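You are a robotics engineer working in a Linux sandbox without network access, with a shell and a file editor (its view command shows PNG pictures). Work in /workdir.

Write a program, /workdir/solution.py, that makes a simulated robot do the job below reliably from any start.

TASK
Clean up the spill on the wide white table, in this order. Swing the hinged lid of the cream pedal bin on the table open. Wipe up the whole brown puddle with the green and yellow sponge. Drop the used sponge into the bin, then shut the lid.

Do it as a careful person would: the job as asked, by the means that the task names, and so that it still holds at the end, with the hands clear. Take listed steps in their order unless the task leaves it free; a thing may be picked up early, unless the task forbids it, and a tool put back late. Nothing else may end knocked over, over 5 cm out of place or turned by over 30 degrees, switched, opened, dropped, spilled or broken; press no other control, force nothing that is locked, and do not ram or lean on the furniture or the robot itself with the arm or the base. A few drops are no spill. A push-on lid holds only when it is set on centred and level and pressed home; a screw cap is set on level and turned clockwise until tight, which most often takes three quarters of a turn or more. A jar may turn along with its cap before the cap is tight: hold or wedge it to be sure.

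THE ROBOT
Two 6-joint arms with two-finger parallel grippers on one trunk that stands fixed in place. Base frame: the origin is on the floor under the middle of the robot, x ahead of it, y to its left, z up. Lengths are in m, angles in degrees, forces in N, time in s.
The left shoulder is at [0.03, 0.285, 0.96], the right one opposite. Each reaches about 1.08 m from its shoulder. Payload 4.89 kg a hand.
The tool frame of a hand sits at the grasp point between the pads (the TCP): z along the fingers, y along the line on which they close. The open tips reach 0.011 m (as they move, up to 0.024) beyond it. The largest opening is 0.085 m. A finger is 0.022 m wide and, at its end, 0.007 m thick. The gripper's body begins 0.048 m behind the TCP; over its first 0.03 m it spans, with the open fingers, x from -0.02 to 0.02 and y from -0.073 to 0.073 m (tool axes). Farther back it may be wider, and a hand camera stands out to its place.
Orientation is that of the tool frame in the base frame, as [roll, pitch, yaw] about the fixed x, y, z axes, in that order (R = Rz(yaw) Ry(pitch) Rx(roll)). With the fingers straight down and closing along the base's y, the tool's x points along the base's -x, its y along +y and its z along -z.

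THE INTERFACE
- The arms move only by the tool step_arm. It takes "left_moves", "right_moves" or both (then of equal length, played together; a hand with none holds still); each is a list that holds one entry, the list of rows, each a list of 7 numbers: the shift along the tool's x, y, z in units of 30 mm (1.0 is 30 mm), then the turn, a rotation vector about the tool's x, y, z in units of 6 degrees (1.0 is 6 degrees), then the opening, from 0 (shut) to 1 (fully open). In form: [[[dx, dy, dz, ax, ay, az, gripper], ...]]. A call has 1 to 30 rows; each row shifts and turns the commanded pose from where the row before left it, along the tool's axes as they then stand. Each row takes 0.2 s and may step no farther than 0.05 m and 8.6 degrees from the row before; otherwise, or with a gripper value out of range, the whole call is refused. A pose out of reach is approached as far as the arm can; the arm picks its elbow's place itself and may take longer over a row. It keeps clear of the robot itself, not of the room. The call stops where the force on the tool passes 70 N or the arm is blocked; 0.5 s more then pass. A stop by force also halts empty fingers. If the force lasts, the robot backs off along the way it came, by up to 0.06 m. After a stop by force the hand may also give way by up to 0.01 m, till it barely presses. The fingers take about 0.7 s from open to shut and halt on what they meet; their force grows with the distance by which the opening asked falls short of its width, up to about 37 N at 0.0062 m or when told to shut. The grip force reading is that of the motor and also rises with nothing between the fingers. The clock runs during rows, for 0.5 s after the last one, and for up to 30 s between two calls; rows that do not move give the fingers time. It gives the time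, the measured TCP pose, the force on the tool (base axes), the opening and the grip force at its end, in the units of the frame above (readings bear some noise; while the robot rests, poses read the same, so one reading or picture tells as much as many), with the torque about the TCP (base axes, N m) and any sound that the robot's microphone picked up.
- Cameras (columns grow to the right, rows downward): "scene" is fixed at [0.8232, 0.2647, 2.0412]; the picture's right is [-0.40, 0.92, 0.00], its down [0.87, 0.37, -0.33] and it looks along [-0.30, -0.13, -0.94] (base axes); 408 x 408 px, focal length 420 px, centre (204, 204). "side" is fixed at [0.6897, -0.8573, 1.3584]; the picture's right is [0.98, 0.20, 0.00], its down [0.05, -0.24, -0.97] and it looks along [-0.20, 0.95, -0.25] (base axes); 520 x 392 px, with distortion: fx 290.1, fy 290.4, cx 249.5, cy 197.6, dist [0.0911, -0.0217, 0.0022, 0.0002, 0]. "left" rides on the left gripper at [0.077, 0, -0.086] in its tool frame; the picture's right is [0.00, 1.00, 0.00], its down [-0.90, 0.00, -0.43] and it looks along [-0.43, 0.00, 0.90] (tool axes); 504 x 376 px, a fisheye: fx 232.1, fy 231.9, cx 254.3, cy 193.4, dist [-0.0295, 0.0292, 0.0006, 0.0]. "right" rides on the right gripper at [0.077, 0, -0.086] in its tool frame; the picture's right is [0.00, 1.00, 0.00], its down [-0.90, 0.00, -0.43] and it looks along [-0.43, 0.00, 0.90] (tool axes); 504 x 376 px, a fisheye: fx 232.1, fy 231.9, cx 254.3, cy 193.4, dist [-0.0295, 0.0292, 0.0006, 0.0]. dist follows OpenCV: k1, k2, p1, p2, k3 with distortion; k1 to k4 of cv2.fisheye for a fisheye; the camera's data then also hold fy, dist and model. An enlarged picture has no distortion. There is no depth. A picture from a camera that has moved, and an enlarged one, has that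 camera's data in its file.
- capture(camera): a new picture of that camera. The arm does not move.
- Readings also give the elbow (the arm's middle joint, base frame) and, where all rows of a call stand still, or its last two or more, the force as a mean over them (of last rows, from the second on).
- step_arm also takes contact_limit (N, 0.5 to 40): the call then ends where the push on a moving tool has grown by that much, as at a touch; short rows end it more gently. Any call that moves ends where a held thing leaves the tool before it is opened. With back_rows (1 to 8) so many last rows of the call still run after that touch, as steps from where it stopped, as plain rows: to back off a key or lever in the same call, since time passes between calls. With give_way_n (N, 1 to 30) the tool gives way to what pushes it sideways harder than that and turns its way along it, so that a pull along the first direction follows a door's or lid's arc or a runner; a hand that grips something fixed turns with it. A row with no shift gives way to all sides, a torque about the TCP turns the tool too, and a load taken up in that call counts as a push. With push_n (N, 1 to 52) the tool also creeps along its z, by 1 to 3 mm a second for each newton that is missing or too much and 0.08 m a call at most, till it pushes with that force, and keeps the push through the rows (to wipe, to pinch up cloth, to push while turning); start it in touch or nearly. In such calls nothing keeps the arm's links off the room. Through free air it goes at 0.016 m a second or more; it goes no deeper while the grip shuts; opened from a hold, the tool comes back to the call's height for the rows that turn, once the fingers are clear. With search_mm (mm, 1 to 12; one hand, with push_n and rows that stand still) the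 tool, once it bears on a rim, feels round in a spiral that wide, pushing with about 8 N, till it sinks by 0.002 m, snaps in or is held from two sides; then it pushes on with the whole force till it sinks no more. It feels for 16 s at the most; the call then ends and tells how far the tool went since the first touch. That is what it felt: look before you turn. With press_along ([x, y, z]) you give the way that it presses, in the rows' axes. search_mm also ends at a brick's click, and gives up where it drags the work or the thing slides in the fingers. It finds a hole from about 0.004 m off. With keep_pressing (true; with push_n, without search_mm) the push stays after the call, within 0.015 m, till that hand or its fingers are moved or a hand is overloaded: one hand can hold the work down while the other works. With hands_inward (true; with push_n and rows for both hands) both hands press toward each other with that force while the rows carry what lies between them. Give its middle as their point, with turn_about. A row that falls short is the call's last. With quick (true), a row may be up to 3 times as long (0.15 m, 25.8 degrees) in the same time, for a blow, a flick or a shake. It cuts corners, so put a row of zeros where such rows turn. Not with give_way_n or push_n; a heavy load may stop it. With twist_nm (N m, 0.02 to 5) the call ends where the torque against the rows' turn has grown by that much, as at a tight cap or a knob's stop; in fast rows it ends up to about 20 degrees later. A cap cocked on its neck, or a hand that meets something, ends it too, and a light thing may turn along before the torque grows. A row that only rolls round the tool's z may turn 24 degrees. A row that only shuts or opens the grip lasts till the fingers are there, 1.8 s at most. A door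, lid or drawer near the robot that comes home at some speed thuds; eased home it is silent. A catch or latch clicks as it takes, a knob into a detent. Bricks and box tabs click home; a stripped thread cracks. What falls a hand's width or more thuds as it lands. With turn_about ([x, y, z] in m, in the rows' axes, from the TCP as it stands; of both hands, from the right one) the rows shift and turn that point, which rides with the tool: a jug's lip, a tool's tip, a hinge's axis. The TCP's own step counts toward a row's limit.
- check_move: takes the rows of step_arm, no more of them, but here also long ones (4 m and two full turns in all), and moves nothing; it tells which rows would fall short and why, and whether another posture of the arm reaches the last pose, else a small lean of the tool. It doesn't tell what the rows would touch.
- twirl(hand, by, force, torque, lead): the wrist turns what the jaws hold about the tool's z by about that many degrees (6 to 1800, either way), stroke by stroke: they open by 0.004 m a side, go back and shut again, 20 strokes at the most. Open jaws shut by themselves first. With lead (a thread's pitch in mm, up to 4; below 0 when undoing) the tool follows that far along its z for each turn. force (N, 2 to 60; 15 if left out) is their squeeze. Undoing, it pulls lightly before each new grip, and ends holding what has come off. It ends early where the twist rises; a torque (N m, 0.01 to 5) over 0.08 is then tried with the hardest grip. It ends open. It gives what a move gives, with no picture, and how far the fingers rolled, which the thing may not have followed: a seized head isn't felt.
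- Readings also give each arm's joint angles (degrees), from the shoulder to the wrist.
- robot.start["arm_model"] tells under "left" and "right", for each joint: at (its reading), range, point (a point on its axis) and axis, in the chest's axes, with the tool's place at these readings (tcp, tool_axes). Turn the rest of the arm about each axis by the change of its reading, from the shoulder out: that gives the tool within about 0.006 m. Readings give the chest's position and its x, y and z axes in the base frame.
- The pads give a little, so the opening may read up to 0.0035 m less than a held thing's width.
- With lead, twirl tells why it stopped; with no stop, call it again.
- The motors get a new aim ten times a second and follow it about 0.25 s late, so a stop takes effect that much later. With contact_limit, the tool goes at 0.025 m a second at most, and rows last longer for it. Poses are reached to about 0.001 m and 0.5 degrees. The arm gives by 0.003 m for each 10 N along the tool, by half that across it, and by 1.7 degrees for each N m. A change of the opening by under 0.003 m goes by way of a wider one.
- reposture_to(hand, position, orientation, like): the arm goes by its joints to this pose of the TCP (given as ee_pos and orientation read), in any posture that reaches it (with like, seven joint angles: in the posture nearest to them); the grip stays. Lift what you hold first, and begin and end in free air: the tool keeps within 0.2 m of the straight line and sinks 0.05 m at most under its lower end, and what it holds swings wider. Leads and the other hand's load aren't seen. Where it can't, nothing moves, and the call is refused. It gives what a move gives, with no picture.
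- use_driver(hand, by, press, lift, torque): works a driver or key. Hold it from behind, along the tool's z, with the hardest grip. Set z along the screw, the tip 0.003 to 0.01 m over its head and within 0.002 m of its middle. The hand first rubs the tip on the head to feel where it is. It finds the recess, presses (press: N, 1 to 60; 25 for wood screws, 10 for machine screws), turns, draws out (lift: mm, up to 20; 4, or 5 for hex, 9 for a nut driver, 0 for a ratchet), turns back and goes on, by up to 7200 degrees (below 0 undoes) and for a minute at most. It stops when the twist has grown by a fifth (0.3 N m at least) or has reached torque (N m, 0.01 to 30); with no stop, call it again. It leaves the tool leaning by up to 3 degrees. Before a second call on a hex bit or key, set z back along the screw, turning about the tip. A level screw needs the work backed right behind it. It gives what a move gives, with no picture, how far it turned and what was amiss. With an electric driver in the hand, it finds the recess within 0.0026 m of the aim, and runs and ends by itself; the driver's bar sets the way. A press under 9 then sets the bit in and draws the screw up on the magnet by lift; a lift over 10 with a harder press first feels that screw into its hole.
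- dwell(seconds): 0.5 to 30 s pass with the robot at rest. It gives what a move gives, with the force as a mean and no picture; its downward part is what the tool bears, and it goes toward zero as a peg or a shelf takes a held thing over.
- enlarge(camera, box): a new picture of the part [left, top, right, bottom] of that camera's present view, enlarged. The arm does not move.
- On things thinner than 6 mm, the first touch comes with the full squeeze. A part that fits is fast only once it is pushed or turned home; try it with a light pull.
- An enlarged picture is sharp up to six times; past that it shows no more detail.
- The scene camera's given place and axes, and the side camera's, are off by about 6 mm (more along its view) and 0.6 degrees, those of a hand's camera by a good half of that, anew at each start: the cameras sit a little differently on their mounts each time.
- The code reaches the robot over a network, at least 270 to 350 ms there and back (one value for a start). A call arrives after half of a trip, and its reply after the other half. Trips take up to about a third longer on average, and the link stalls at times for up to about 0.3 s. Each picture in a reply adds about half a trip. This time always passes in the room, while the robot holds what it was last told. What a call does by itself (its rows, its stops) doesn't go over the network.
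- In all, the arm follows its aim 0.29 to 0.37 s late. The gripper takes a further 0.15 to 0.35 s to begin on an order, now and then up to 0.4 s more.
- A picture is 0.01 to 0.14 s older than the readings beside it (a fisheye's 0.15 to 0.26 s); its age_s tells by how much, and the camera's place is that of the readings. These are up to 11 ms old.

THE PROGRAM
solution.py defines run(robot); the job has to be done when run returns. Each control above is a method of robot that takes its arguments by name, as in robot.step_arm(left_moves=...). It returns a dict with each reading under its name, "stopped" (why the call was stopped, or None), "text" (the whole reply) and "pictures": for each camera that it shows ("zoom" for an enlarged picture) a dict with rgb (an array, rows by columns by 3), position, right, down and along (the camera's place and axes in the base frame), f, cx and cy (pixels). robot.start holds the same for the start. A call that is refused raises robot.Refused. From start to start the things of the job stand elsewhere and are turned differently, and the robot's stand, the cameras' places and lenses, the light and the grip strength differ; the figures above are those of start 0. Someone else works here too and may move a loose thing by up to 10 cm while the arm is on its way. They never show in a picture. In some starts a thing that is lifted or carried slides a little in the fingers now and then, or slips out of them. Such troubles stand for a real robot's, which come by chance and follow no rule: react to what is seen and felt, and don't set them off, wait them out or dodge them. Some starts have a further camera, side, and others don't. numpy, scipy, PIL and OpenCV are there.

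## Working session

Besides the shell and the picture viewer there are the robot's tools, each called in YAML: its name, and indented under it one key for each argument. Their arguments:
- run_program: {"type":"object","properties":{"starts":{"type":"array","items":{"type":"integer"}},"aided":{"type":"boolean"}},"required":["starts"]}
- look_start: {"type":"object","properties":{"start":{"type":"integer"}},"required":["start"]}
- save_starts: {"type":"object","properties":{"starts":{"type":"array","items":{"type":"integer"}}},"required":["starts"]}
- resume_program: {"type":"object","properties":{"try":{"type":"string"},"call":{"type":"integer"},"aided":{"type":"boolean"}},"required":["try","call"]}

Start 0 reads:
t: 0.0
left_ee_pos: [0.3149, 0.2271, 1.4447]
left_orientation: [-180.0, 0.0, -180.0]
left_ft_force: [0.4, 0.0, -0.3]
left_moment: [0.02, -0.02, 0.02]
left_opening: 0.0851
left_grip_force: 0.0
left_joint angles: [12.4, -7.5, 0.0, 46.3, 38.8, 90.0, 12.4]
left_elbow: [0.0035, 0.4245, 1.3805]
right_ee_pos: [0.3785, -0.0847, 1.4443]
right_orientation: [180.0, 0.0, -180.0]
right_ft_force: [-0.1, -0.1, 0.4]
right_moment: [0.0, 0.02, 0.01]
right_opening: 0.0852
right_grip_force: 0.0
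right_joint angles: [29.6, 15.1, 0.0, 21.1, 36.2, 90.0, 29.6]
right_elbow: [0.1542, -0.357, 1.3697]
chest position: [-0.0001, 0.0001, 0.9599]
chest axes: [[1.0, 0.0, 0.0], [0.0, 1.0, 0.0], [0.0, 0.0, 1.0]]
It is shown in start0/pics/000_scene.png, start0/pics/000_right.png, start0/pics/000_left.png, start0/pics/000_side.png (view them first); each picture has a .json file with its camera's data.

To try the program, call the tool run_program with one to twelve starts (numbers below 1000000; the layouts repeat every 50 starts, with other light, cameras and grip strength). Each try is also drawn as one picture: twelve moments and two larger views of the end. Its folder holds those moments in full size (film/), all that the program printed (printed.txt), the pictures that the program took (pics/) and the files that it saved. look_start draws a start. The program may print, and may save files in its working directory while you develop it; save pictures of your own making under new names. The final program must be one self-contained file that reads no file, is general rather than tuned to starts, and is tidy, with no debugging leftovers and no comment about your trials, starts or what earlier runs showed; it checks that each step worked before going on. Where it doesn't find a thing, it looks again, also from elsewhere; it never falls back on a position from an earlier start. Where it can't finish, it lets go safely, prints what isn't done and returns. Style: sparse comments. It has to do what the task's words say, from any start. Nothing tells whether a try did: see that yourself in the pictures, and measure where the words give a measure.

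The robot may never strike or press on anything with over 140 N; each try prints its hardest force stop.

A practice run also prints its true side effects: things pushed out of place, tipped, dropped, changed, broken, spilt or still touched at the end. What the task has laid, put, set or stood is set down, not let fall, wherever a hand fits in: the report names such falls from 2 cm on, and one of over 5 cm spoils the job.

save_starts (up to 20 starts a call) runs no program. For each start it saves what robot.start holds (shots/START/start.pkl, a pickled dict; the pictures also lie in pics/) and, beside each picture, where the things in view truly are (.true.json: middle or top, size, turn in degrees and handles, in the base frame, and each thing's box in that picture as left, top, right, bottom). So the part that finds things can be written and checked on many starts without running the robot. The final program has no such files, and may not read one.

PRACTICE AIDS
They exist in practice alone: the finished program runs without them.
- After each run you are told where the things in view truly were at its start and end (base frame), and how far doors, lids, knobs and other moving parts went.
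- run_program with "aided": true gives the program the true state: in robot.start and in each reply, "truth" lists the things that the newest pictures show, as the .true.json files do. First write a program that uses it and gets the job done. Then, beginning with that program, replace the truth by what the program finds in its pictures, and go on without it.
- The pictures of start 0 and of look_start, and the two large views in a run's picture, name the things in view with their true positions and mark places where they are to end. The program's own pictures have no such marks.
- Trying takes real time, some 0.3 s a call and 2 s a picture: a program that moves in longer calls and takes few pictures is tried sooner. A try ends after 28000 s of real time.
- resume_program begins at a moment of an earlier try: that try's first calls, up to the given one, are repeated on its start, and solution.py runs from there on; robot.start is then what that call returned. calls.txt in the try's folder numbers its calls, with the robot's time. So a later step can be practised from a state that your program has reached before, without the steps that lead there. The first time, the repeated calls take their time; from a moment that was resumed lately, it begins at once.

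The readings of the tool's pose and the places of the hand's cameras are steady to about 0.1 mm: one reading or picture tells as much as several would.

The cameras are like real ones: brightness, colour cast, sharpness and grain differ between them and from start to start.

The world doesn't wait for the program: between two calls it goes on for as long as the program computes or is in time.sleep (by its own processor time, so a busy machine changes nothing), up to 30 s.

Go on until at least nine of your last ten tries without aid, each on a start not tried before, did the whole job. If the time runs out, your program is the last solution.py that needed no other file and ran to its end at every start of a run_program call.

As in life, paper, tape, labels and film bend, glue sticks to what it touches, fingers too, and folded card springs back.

```bash
cd /workdir; ls -laR . | head -50; cat start0/pics/*.json; nproc; free -g; python3 -c "import cv2, numpy, scipy; print(cv2.__version__, numpy.__version__, scipy.__version__)"; pip list 2>/dev/null
```

```text
.:
total 16
drwxr-xr-x  4 agent agent 4096 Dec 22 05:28 .
drwxr-xr-x 22 root  root  4096 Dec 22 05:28 ..
drwxr-xr-x  2 agent agent 4096 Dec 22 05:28 pics
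drwxr-xr-x  3 agent agent 4096 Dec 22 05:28 start0

./pics:
total 8
drwxr-xr-x 2 agent agent 4096 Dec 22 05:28 .
drwxr-xr-x 4 agent agent 4096 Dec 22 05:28 ..

./start0:
total 12
drwxr-xr-x 3 agent agent 4096 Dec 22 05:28 .
drwxr-xr-x 4 agent agent 4096 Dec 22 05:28 ..
drwxr-xr-x 2 agent agent 4096 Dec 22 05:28 pics

./start0/pics:
total 1124
drwxr-xr-x 2 agent agent   4096 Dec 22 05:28 .
drwxr-xr-x 3 agent agent   4096 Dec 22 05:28 ..
-rw-r--r-- 1 agent agent    270 Jan  1  1970 000_left.json
-rw-r--r-- 1 agent agent 278918 Jan  1  1970 000_left.png
-rw-r--r-- 1 agent agent    270 Jan  1  1970 000_right.json
-rw-r--r-- 1 agent agent 266045 Jan  1  1970 000_right.png
-rw-r--r-- 1 agent agent    196 Jan  1  1970 000_scene.json
-rw-r--r-- 1 agent agent 242387 Jan  1  1970 000_scene.png
-rw-r--r-- 1 agent agent    275 Jan  1  1970 000_side.json
-rw-r--r-- 1 agent agent 328057 Jan  1  1970 000_side.png
{"position": [0.2381, 0.2272, 1.5306], "right": [-0.0002, 1.0, -0.0005], "down": [0.9026, 0.0004, 0.4304], "along": [0.4304, -0.0005, -0.9026], "f": 232.1, "cx": 254.3, "cy": 193.4, "fy": 231.9, "dist": [-0.0295, 0.0292, 0.0006, 0.0], "model": "fisheye", "age_s": 0.225}{"position": [0.3021, -0.085, 1.5305], "right": [-0.0002, 1.0, -0.0005], "down": [0.9026, 0.0003, 0.4305], "along": [0.4305, -0.0004, -0.9026], "f": 232.1, "cx": 254.3, "cy": 193.4, "fy": 231.9, "dist": [-0.0295, 0.0292, 0.0006, 0.0], "model": "fisheye", "age_s": 0.204}{"position": [0.8232, 0.2647, 2.0412], "right": [-0.3956, 0.9184, 0.0], "down": [0.867, 0.3734, -0.3301], "along": [-0.3032, -0.1306, -0.944], "f": 420.3, "cx": 204.0, "cy": 204.0, "age_s": 0.095}{"position": [0.6897, -0.8573, 1.3584], "right": [0.9788, 0.205, 0.0], "down": [0.0513, -0.2449, -0.9682], "along": [-0.1985, 0.9476, -0.2502], "f": 290.1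, "cx": 249.5, "cy": 197.6, "fy": 290.4, "dist": [0.0911, -0.0217, 0.0022, 0.0002, 0], "model": "radial", "age_s": 0.075}2
               total        used        free      shared  buff/cache   available
Mem:               3           0           3           0           0           3
Swap:              0           0           0
4.12.0 2.3.5 1.16.1
```

View /workdir/start0/pics/000_scene.png

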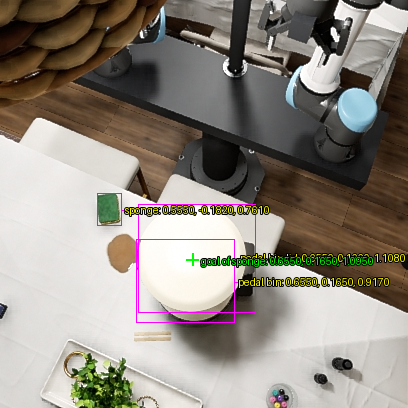

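View /workdir/start0/pics/000_side.png

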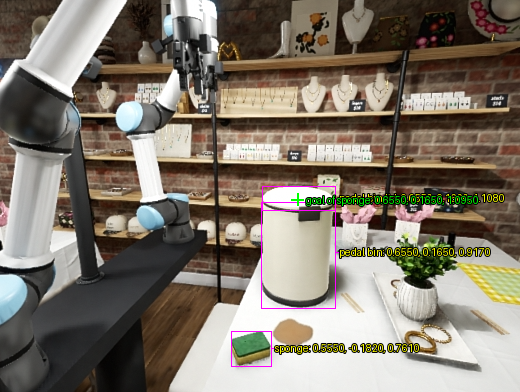

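View /workdir/start0/pics/000_left.png

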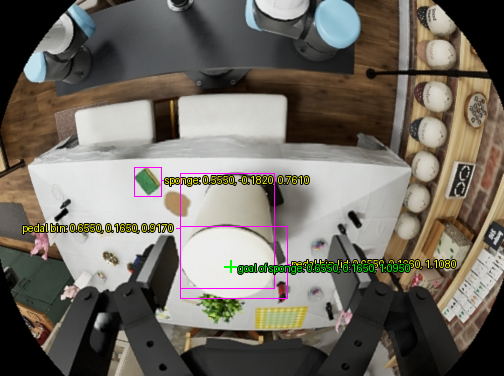

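View /workdir/start0/pics/000_right.png

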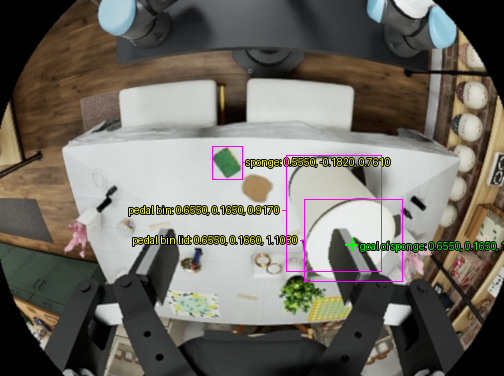

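save_starts:
  starts: [0,1,2,3,4,5,6,7,8,9,10,11,12,13,14,15,16,17,18,19]

```text
shots/0: start.pkl, pics/000_scene.true.json, pics/000_right.true.json, pics/000_left.true.json, pics/000_side.true.json
shots/1: start.pkl, pics/000_scene.true.json, pics/000_right.true.json, pics/000_left.true.json, pics/000_side.true.json
shots/2: start.pkl, pics/000_scene.true.json, pics/000_right.true.json, pics/000_left.true.json, pics/000_side.true.json
shots/3: start.pkl, pics/000_scene.true.json, pics/000_right.true.json, pics/000_left.true.json, pics/000_side.true.json
shots/4: start.pkl, pics/000_scene.true.json, pics/000_right.true.json, pics/000_left.true.json, pics/000_side.true.json
shots/5: start.pkl, pics/000_scene.true.json, pics/000_right.true.json, pics/000_left.true.json, pics/000_side.true.json
shots/6: start.pkl, pics/000_scene.true.json, pics/000_right.true.json, pics/000_left.true.json, pics/000_side.true.json
shots/7: start.pkl, pics/000_scene.true.json, pics/000_right.true.json, pics/000_left.true.json, pics/000_side.true.json
shots/8: start.pkl, pics/000_scene.true.json, pics/000_right.true.json, pics/000_left.true.json, pics/000_side.true.json
shots/9: start.pkl, pics/000_scene.true.json, pics/000_right.true.json, pics/000_left.true.json, pics/000_side.true.json
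shots/10: start.pkl, pics/000_scene.true.json, pics/000_right.true.json, pics/000_left.true.json, pics/000_side.true.json
shots/11: start.pkl, pics/000_scene.true.json, pics/000_right.true.json, pics/000_left.true.json, pics/000_side.true.json
shots/12: start.pkl, pics/000_scene.true.json, pics/000_right.true.json, pics/000_left.true.json, pics/000_side.true.json
shots/13: start.pkl, pics/000_scene.true.json, pics/000_right.true.json, pics/000_left.true.json, pics/000_side.true.json
shots/14: start.pkl, pics/000_scene.true.json, pics/000_right.true.json, pics/000_left.true.json, pics/000_side.true.json
shots/15: start.pkl, pics/000_scene.true.json, pics/000_right.true.json, pics/000_left.true.json, pics/000_side.true.json
shots/16: start.pkl, pics/000_scene.true.json, pics/000_right.true.json, pics/000_left.true.json, pics/000_side.true.json
shots/17: start.pkl, pics/000_scene.true.json, pics/000_right.true.json, pics/000_left.true.json, pics/000_side.true.json
shots/18: start.pkl, pics/000_scene.true.json, pics/000_right.true.json, pics/000_left.true.json, pics/000_side.true.json
shots/19: start.pkl, pics/000_scene.true.json, pics/000_right.true.json, pics/000_left.true.json, pics/000_side.true.json
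```

```bash
cd /workdir; ls shots/0 shots/0/pics; for c in scene right; do cat shots/0/pics/000_$c.true.json; echo; done; python3 -c "
import pickle
s=pickle.load(open('shots/0/start.pkl','rb'))
for k,v in s.items():
    if k=='pictures':
        for c,p in v.items(): print(c,{a:(b.shape if a=='rgb' else b) for a,b in p.items()})
    else: print(k,':',v)
"
```

```text
shots/0:
pics
start.pkl

shots/0/pics:
000_left.json
000_left.png
000_left.true.json
000_right.json
000_right.png
000_right.true.json
000_scene.json
000_scene.png
000_scene.true.json
000_side.json
000_side.png
000_side.true.json
{"time_s": 0.0, "things": [{"name": "pedal bin lid", "centre": [0.655, 0.166, 1.108], "handles": [[0.606, 0.293, 1.096]], "moves": "turns", "axis": [0.93, 0.36, 0.0], "pivot": [0.7, 0.048, 1.094], "now": -0.0, "shut_open": [0.0, 94.0], "box": [138, 204, 255, 312]}, {"name": "sponge", "centre": [0.555, -0.182, 0.761], "corners": [[0.577, -0.133, 0.748], [0.501, -0.181, 0.774], [0.533, -0.231, 0.748], [0.609, -0.183, 0.748]], "top_z": 0.777, "box": [97, 193, 121, 225]}, {"name": "pedal bin", "centre": [0.655, 0.165, 0.917], "size": [0.25, 0.25, 0.345], "yaw": -159.0, "tilt": 0, "foot_top_z": [0.745, 1.09], "box": [136, 239, 234, 322]}]}
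{"time_s": 0.0, "things": [{"name": "pedal bin lid", "centre": [0.655, 0.166, 1.108], "handles": [[0.606, 0.293, 1.096]], "moves": "turns", "axis": [0.93, 0.36, 0.0], "pivot": [0.7, 0.048, 1.094], "now": -0.0, "shut_open": [0.0, 94.0], "box": [304, 199, 402, 281]}, {"name": "sponge", "centre": [0.555, -0.182, 0.761], "corners": [[0.577, -0.133, 0.748], [0.501, -0.181, 0.774], [0.533, -0.231, 0.748], [0.609, -0.183, 0.748]], "top_z": 0.777, "box": [212, 146, 242, 179]}, {"name": "pedal bin", "centre": [0.655, 0.165, 0.917], "size": [0.25, 0.25, 0.345], "yaw": -159.0, "tilt": 0, "foot_top_z": [0.745, 1.09], "box": [286, 155, 381, 271]}]}
stopped : None
text : t: 0.0
left_ee_pos: [0.3149, 0.2271, 1.4447]
left_orientation: [-180.0, 0.0, -180.0]
left_ft_force: [0.4, 0.0, -0.3]
left_moment: [0.02, -0.02, 0.02]
left_opening: 0.0851
left_grip_force: 0.0
left_joint angles: [12.4, -7.5, 0.0, 46.3, 38.8, 90.0, 12.4]
left_elbow: [0.0035, 0.4245, 1.3805]
right_ee_pos: [0.3785, -0.0847, 1.4443]
right_orientation: [180.0, 0.0, -180.0]
right_ft_force: [-0.1, -0.1, 0.4]
right_moment: [0.0, 0.02, 0.01]
right_opening: 0.0852
right_grip_force: 0.0
right_joint angles: [29.6, 15.1, 0.0, 21.1, 36.2, 90.0, 29.6]
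right_elbow: [0.1542, -0.357, 1.3697]
chest position: [-0.0001, 0.0001, 0.9599]
chest axes: [[1.0, 0.0, 0.0], [0.0, 1.0, 0.0], [0.0, 0.0, 1.0]]
t : 0.0
left_ee_pos : [0.3149, 0.2271, 1.4447]
left_orientation : [-180.0, 0.0, -180.0]
left_ft_force : [0.4, 0.0, -0.3]
left_moment : [0.02, -0.02, 0.02]
left_opening : 0.0851
left_grip_force : 0.0
left_joint angles : [12.4, -7.5, 0.0, 46.3, 38.8, 90.0, 12.4]
left_elbow : [0.0035, 0.4245, 1.3805]
right_ee_pos : [0.3785, -0.0847, 1.4443]
right_orientation : [180.0, 0.0, -180.0]
right_ft_force : [-0.1, -0.1, 0.4]
right_moment : [0.0, 0.02, 0.01]
right_opening : 0.0852
right_grip_force : 0.0
right_joint angles : [29.6, 15.1, 0.0, 21.1, 36.2, 90.0, 29.6]
right_elbow : [0.1542, -0.357, 1.3697]
chest position : [-0.0001, 0.0001, 0.9599]
chest axes : [[1.0, 0.0, 0.0], [0.0, 1.0, 0.0], [0.0, 0.0, 1.0]]
scene {'position': array([0.8232, 0.2647, 2.0412]), 'right': array([-0.3956,  0.9184,  0.    ]), 'down': array([ 0.867 ,  0.3734, -0.3301]), 'along': array([-0.3032, -0.1306, -0.944 ]), 'f': 420.3, 'cx': 204.0, 'cy': 204.0, 'age_s': 0.095, 'rgb': (408, 408, 3)}
right {'position': array([ 0.3021, -0.085 ,  1.5305]), 'right': array([-2.e-04,  1.e+00, -5.e-04]), 'down': array([9.026e-01, 3.000e-04, 4.305e-01]), 'along': array([ 4.305e-01, -4.000e-04, -9.026e-01]), 'f': 232.1, 'cx': 254.3, 'cy': 193.4, 'fy': 231.9, 'dist': array([-0.0295,  0.0292,  0.0006,  0.    ]), 'model': 'fisheye', 'age_s': 0.204, 'rgb': (376, 504, 3)}
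left {'position': array([0.2381, 0.2272, 1.5306]), 'right': array([-2.e-04,  1.e+00, -5.e-04]), 'down': array([9.026e-01, 4.000e-04, 4.304e-01]), 'along': array([ 4.304e-01, -5.000e-04, -9.026e-01]), 'f': 232.1, 'cx': 254.3, 'cy': 193.4, 'fy': 231.9, 'dist': array([-0.0295,  0.0292,  0.0006,  0.    ]), 'model': 'fisheye', 'age_s': 0.225, 'rgb': (376, 504, 3)}
side {'position': array([ 0.6897, -0.8573,  1.3584]), 'right': array([0.9788, 0.205 , 0.    ]), 'down': array([ 0.0513, -0.2449, -0.9682]), 'along': array([-0.1985,  0.9476, -0.2502]), 'f': 290.1, 'cx': 249.5, 'cy': 197.6, 'fy': 290.4, 'dist': array([ 0.0911, -0.0217,  0.0022,  0.0002,  0.    ]), 'model': 'radial', 'age_s': 0.075, 'rgb': (392, 520, 3)}
arm_model : {'left': {'at': [12.36, -7.51, 0.0, 46.32, 38.83, 90.0, 12.35], 'range': [[-170.0, 170.0], [-95.0, 112.0], [0.0, 0.0], [2.0, 164.0], [-66.0, 273.0], [-170.0, 170.0], [-175.0, 175.0]], 'point': [[0.06, 0.42, 0.0], [0.0305, 0.2852, 0.0], [0.0305, 0.2852, 0.0], [0.0042, 0.4251, 0.4214], [0.2442, 0.3725, 0.7268], [0.217, 0.2484, 0.7268], [0.3148, 0.227, 0.6268]], 'axis': [[0.0, 0.0, -1.0], [0.214, 0.9768, 0.0], [0.0, 0.0, 0.0], [0.214, 0.9768, 0.0], [-0.214, -0.9768, 0.0], [0.9768, -0.214, 0.0003], [-0.0003, 0.0, 1.0]], 'slides': [False, False, False, False, False, False, False], 'tcp': [0.3148, 0.227, 0.4848], 'tool_axes': [[-1.0, 0.0, -0.0003], [0.0, 1.0, 0.0], [0.0003, 0.0, -1.0]]}, 'right': {'at': [29.63, 15.14, 0.0, 21.09, 36.25, 90.0, 29.62], 'range': [[-170.0, 170.0], [-95.0, 112.0], [0.0, 0.0], [2.0, 164.0], [-66.0, 273.0], [-170.0, 170.0], [-175.0, 175.0]], 'point': [[0.06, -0.42, 0.0], [-0.0082, -0.3, 0.0], [-0.0082, -0.3, 0.0], [0.153, -0.3591, 0.4103], [0.3544, -0.2445, 0.7265], [0.2916, -0.1341, 0.7265], [0.3786, -0.0847, 0.6265]], 'axis': [[0.0,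 0.0, 1.0], [-0.4944, 0.8692, 0.0], [0.0, 0.0, 0.0], [-0.4944, 0.8692, 0.0], [0.4944, -0.8692, 0.0], [-0.8692, -0.4944, -0.0003], [0.0002, 0.0001, -1.0]], 'slides': [False, False, False, False, False, False, False], 'tcp': [0.3786, -0.0847, 0.4844], 'tool_axes': [[-1.0, -0.0001, -0.0002], [-0.0001, 1.0, 0.0001], [0.0002, 0.0001, -1.0]]}}
```

save_starts:
  starts: [20,21,22,23,24,25,26,27,28,29,30,31,32,33,34,35,36,37,38,39]

```text
shots/20: start.pkl, pics/000_scene.true.json, pics/000_right.true.json, pics/000_left.true.json, pics/000_side.true.json
shots/21: start.pkl, pics/000_scene.true.json, pics/000_right.true.json, pics/000_left.true.json, pics/000_side.true.json
shots/22: start.pkl, pics/000_scene.true.json, pics/000_right.true.json, pics/000_left.true.json, pics/000_side.true.json
shots/23: start.pkl, pics/000_scene.true.json, pics/000_right.true.json, pics/000_left.true.json, pics/000_side.true.json
shots/24: start.pkl, pics/000_scene.true.json, pics/000_right.true.json, pics/000_left.true.json, pics/000_side.true.json
shots/25: start.pkl, pics/000_scene.true.json, pics/000_right.true.json, pics/000_left.true.json, pics/000_side.true.json
shots/26: start.pkl, pics/000_scene.true.json, pics/000_right.true.json, pics/000_left.true.json, pics/000_side.true.json
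shots/27: start.pkl, pics/000_scene.true.json, pics/000_right.true.json, pics/000_left.true.json, pics/000_side.true.json
shots/28: start.pkl, pics/000_scene.true.json, pics/000_right.true.json, pics/000_left.true.json, pics/000_side.true.json
shots/29: start.pkl, pics/000_scene.true.json, pics/000_right.true.json, pics/000_left.true.json, pics/000_side.true.json
shots/30: start.pkl, pics/000_scene.true.json, pics/000_right.true.json, pics/000_left.true.json, pics/000_side.true.json
shots/31: start.pkl, pics/000_scene.true.json, pics/000_right.true.json, pics/000_left.true.json, pics/000_side.true.json
shots/32: start.pkl, pics/000_scene.true.json, pics/000_right.true.json, pics/000_left.true.json, pics/000_side.true.json
shots/33: start.pkl, pics/000_scene.true.json, pics/000_right.true.json, pics/000_left.true.json, pics/000_side.true.json
shots/34: start.pkl, pics/000_scene.true.json, pics/000_right.true.json, pics/000_left.true.json, pics/000_side.true.json
shots/35: start.pkl, pics/000_scene.true.json, pics/000_right.true.json, pics/000_left.true.json, pics/000_side.true.json
shots/36: start.pkl, pics/000_scene.true.json, pics/000_right.true.json, pics/000_left.true.json, pics/000_side.true.json
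shots/37: start.pkl, pics/000_scene.true.json, pics/000_right.true.json, pics/000_left.true.json, pics/000_side.true.json
shots/38: start.pkl, pics/000_scene.true.json, pics/000_right.true.json, pics/000_left.true.json, pics/000_side.true.json
shots/39: start.pkl, pics/000_scene.true.json, pics/000_right.true.json, pics/000_left.true.json, pics/000_side.true.json
```

```bash
cd /workdir; cat > summ.py <<'E'
import pickle,json,glob,os,numpy as np
for i in sorted(int(d) for d in os.listdir('shots')):
    s=pickle.load(open(f'shots/{i}/start.pkl','rb'))
    th={}
    for c in s['pictures']:
        for t in json.load(open(f'shots/{i}/pics/000_{c}.true.json'))['things']: th[t['name']]=t
    l=th['pedal bin lid'];b=th['pedal bin'];sp=th['sponge']
    h=np.array(l['handles'][0]);c=np.array(l['centre'])
    print(i,'bin',b['centre'],b['size'],b['foot_top_z'],'hdl ang %.0f r %.3f z %.3f'%(np.degrees(np.arctan2(*(h-c)[1::-1])),np.linalg.norm((h-c)[:2]),h[2]),'piv r %.3f z %.3f'%(np.linalg.norm((np.array(l['pivot'])-c)[:2]),l['pivot'][2]),l['shut_open'],'sp',sp['centre'],sp['top_z'],list(s['pictures'])[3:],[k for k in th if k not in('pedal bin lid','pedal bin','sponge')])
E
python3 summ.py
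```

```text
0 bin [0.655, 0.165, 0.917] [0.25, 0.25, 0.345] [0.745, 1.09] hdl ang 111 r 0.136 z 1.096 piv r 0.126 z 1.094 [0.0, 94.0] sp [0.555, -0.182, 0.761] 0.777 ['side'] []
1 bin [0.619, 0.186, 0.917] [0.25, 0.25, 0.345] [0.745, 1.09] hdl ang -91 r 0.136 z 1.096 piv r 0.126 z 1.094 [0.0, 94.0] sp [0.746, -0.47, 0.761] 0.777 ['side'] []
2 bin [0.621, 0.269, 0.917] [0.25, 0.25, 0.345] [0.745, 1.09] hdl ang 118 r 0.136 z 1.096 piv r 0.126 z 1.094 [0.0, 94.0] sp [0.738, -0.282, 0.761] 0.777 ['side'] []
3 bin [0.657, 0.206, 0.917] [0.25, 0.25, 0.345] [0.745, 1.09] hdl ang -79 r 0.136 z 1.096 piv r 0.126 z 1.094 [0.0, 94.0] sp [0.551, -0.443, 0.761] 0.777 ['side'] []
4 bin [0.638, 0.373, 0.917] [0.25, 0.25, 0.345] [0.745, 1.09] hdl ang -157 r 0.136 z 1.096 piv r 0.126 z 1.094 [0.0, 94.0] sp [0.855, -0.173, 0.761] 0.777 ['side'] []
5 bin [0.616, 0.348, 0.917] [0.25, 0.25, 0.345] [0.745, 1.09] hdl ang -74 r 0.136 z 1.096 piv r 0.126 z 1.094 [0.0, 94.0] sp [0.523, -0.332, 0.761] 0.777 ['side'] []
6 bin [0.632, 0.234, 0.917] [0.25, 0.25, 0.345] [0.745, 1.09] hdl ang 82 r 0.136 z 1.096 piv r 0.126 z 1.094 [0.0, 94.0] sp [0.72, -0.221, 0.761] 0.777 ['side'] []
7 bin [0.679, 0.197, 0.917] [0.25, 0.25, 0.345] [0.745, 1.09] hdl ang 82 r 0.136 z 1.096 piv r 0.126 z 1.094 [0.0, 94.0] sp [0.735, -0.269, 0.761] 0.777 ['side'] []
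8 bin [0.61, 0.42, 0.917] [0.25, 0.25, 0.345] [0.745, 1.09] hdl ang -88 r 0.136 z 1.096 piv r 0.126 z 1.094 [0.0, 94.0] sp [0.712, -0.608, 0.761] 0.777 ['side'] []
9 bin [0.61, 0.451, 0.917] [0.25, 0.25, 0.345] [0.745, 1.09] hdl ang 90 r 0.136 z 1.096 piv r 0.126 z 1.094 [0.0, 94.0] sp [0.873, -0.256, 0.761] 0.777 ['side'] []
10 bin [0.645, 0.162, 0.917] [0.25, 0.25, 0.345] [0.745, 1.09] hdl ang 148 r 0.136 z 1.096 piv r 0.127 z 1.094 [0.0, 94.0] sp [0.595, -0.413, 0.761] 0.777 ['side'] []
11 bin [0.64, 0.379, 0.917] [0.25, 0.25, 0.345] [0.745, 1.09] hdl ang -72 r 0.136 z 1.096 piv r 0.126 z 1.094 [0.0, 94.0] sp [0.739, -0.292, 0.761] 0.777 ['side'] []
12 bin [0.631, 0.217, 0.917] [0.25, 0.25, 0.345] [0.745, 1.09] hdl ang -82 r 0.136 z 1.096 piv r 0.126 z 1.094 [0.0, 94.0] sp [0.685, -0.299, 0.761] 0.777 ['side'] []
13 bin [0.616, 0.266, 0.917] [0.25, 0.25, 0.345] [0.745, 1.09] hdl ang -87 r 0.136 z 1.096 piv r 0.126 z 1.094 [0.0, 94.0] sp [0.699, -0.366, 0.761] 0.777 ['side'] []
14 bin [0.627, 0.197, 0.917] [0.25, 0.25, 0.345] [0.745, 1.09] hdl ang -131 r 0.135 z 1.096 piv r 0.126 z 1.094 [0.0, 94.0] sp [0.648, -0.281, 0.761] 0.777 ['side'] []
15 bin [0.611, 0.327, 0.917] [0.25, 0.25, 0.345] [0.745, 1.09] hdl ang 8 r 0.136 z 1.096 piv r 0.126 z 1.094 [0.0, 94.0] sp [0.75, -0.139, 0.761] 0.777 ['side'] []
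16 bin [0.626, 0.268, 0.917] [0.25, 0.25, 0.345] [0.745, 1.09] hdl ang -31 r 0.135 z 1.096 piv r 0.127 z 1.094 [0.0, 94.0] sp [0.837, -0.322, 0.761] 0.777 ['side'] []
17 bin [0.59, 0.316, 0.917] [0.25, 0.25, 0.345] [0.745, 1.09] hdl ang -78 r 0.136 z 1.096 piv r 0.126 z 1.094 [0.0, 94.0] sp [0.538, -0.268, 0.761] 0.777 ['side'] []
18 bin [0.621, 0.356, 0.917] [0.25, 0.25, 0.345] [0.745, 1.09] hdl ang -89 r 0.136 z 1.096 piv r 0.126 z 1.094 [0.0, 94.0] sp [0.819, -0.141, 0.761] 0.777 ['side'] []
19 bin [0.612, 0.336, 0.917] [0.25, 0.25, 0.345] [0.745, 1.09] hdl ang 42 r 0.135 z 1.096 piv r 0.126 z 1.094 [0.0, 94.0] sp [0.831, -0.385, 0.761] 0.777 ['side'] []
20 bin [0.652, 0.188, 0.917] [0.25, 0.25, 0.345] [0.745, 1.09] hdl ang 94 r 0.136 z 1.096 piv r 0.126 z 1.094 [0.0, 94.0] sp [0.563, -0.185, 0.761] 0.777 ['side'] []
21 bin [0.706, 0.305, 0.917] [0.25, 0.25, 0.345] [0.745, 1.09] hdl ang 92 r 0.136 z 1.096 piv r 0.126 z 1.094 [0.0, 94.0] sp [0.739, -0.398, 0.761] 0.777 ['side'] []
22 bin [0.656, 0.374, 0.917] [0.25, 0.25, 0.345] [0.745, 1.09] hdl ang -78 r 0.136 z 1.096 piv r 0.126 z 1.094 [0.0, 94.0] sp [0.865, -0.176, 0.761] 0.777 ['side'] []
23 bin [0.617, 0.401, 0.917] [0.25, 0.25, 0.345] [0.745, 1.09] hdl ang -105 r 0.136 z 1.096 piv r 0.126 z 1.094 [0.0, 94.0] sp [0.547, -0.365, 0.761] 0.777 ['side'] []
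24 bin [0.622, 0.159, 0.917] [0.25, 0.25, 0.345] [0.745, 1.09] hdl ang -49 r 0.135 z 1.096 piv r 0.127 z 1.094 [0.0, 94.0] sp [0.5, -0.254, 0.761] 0.777 ['side'] []
25 bin [0.599, 0.242, 0.917] [0.25, 0.25, 0.345] [0.745, 1.09] hdl ang 16 r 0.136 z 1.096 piv r 0.126 z 1.094 [0.0, 94.0] sp [0.847, -0.3, 0.761] 0.777 ['side'] []
26 bin [0.621, 0.236, 0.917] [0.25, 0.25, 0.345] [0.745, 1.09] hdl ang 40 r 0.136 z 1.096 piv r 0.126 z 1.094 [0.0, 94.0] sp [0.752, -0.546, 0.761] 0.777 ['side'] []
27 bin [0.63, 0.106, 0.917] [0.25, 0.25, 0.345] [0.745, 1.09] hdl ang -84 r 0.136 z 1.096 piv r 0.126 z 1.094 [0.0, 94.0] sp [0.785, -0.297, 0.761] 0.777 ['side'] []
28 bin [0.627, 0.368, 0.917] [0.25, 0.25, 0.345] [0.745, 1.09] hdl ang -123 r 0.135 z 1.096 piv r 0.126 z 1.094 [0.0, 94.0] sp [0.796, -0.352, 0.761] 0.777 ['side'] []
29 bin [0.65, 0.188, 0.917] [0.25, 0.25, 0.345] [0.745, 1.09] hdl ang 163 r 0.136 z 1.096 piv r 0.126 z 1.094 [0.0, 94.0] sp [0.853, -0.172, 0.761] 0.777 ['side'] []
30 bin [0.692, 0.351, 0.917] [0.25, 0.25, 0.345] [0.745, 1.09] hdl ang 177 r 0.136 z 1.096 piv r 0.126 z 1.094 [0.0, 94.0] sp [0.831, -0.128, 0.761] 0.777 ['side'] []
31 bin [0.69, 0.305, 0.917] [0.25, 0.25, 0.345] [0.745, 1.09] hdl ang -96 r 0.136 z 1.096 piv r 0.126 z 1.094 [0.0, 94.0] sp [0.605, -0.295, 0.761] 0.777 ['side'] []
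32 bin [0.779, 0.375, 0.917] [0.25, 0.25, 0.345] [0.745, 1.09] hdl ang -89 r 0.136 z 1.096 piv r 0.126 z 1.094 [0.0, 94.0] sp [0.591, -0.494, 0.761] 0.777 ['side'] []
33 bin [0.607, 0.249, 0.917] [0.25, 0.25, 0.345] [0.745, 1.09] hdl ang 59 r 0.135 z 1.096 piv r 0.127 z 1.094 [0.0, 94.0] sp [0.633, -0.358, 0.761] 0.777 ['side'] []
34 bin [0.609, 0.484, 0.917] [0.25, 0.25, 0.345] [0.745, 1.09] hdl ang 87 r 0.136 z 1.096 piv r 0.126 z 1.094 [0.0, 94.0] sp [0.657, -0.308, 0.761] 0.777 ['side'] []
35 bin [0.597, 0.23, 0.917] [0.25, 0.25, 0.345] [0.745, 1.09] hdl ang -107 r 0.136 z 1.096 piv r 0.126 z 1.094 [0.0, 94.0] sp [0.513, -0.465, 0.761] 0.777 ['side'] []
36 bin [0.606, 0.167, 0.917] [0.25, 0.25, 0.345] [0.745, 1.09] hdl ang -104 r 0.136 z 1.096 piv r 0.126 z 1.094 [0.0, 94.0] sp [0.733, -0.409, 0.761] 0.777 ['side'] []
37 bin [0.655, 0.374, 0.917] [0.25, 0.25, 0.345] [0.745, 1.09] hdl ang -171 r 0.136 z 1.096 piv r 0.126 z 1.094 [0.0, 94.0] sp [0.902, -0.25, 0.761] 0.777 ['side'] []
38 bin [0.623, 0.168, 0.917] [0.25, 0.25, 0.345] [0.745, 1.09] hdl ang 62 r 0.136 z 1.096 piv r 0.126 z 1.094 [0.0, 94.0] sp [0.666, -0.446, 0.761] 0.777 ['side'] []
39 bin [0.619, 0.209, 0.917] [0.25, 0.25, 0.345] [0.745, 1.09] hdl ang 34 r 0.136 z 1.096 piv r 0.127 z 1.094 [0.0, 94.0] sp [0.824, -0.382, 0.761] 0.777 ['side'] []
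```

```bash
cd /workdir; mkdir -p v; cat > mont.py <<'E'
import pickle,sys,numpy as np,cv2
def load(i): return pickle.load(open(f'shots/{i}/start.pkl','rb'))
def mont(ims,cols,name):
    h=max(i.shape[0] for i in ims);w=max(i.shape[1] for i in ims)
    rows=(len(ims)+cols-1)//cols
    o=np.zeros((rows*h,cols*w,3),np.uint8)
    for k,i in enumerate(ims): o[k//cols*h:k//cols*h+i.shape[0],k%cols*w:k%cols*w+i.shape[1]]=i
    cv2.imwrite(name,o[...,::-1])
if __name__=='__main__':
    cam=sys.argv[1];ids=range(int(sys.argv[2]),int(sys.argv[3]))
    ims=[]
    for i in ids:
        im=load(i)['pictures'][cam]['rgb'].copy();cv2.putText(im,str(i),(5,20),0,0.7,(255,0,0),2);ims.append(im)
    mont(ims,4,f'v/m_{cam}.png')
E
python3 mont.py scene 0 16; python3 mont.py side 0 12; python3 mont.py right 0 12
```

```text
(no output)
```

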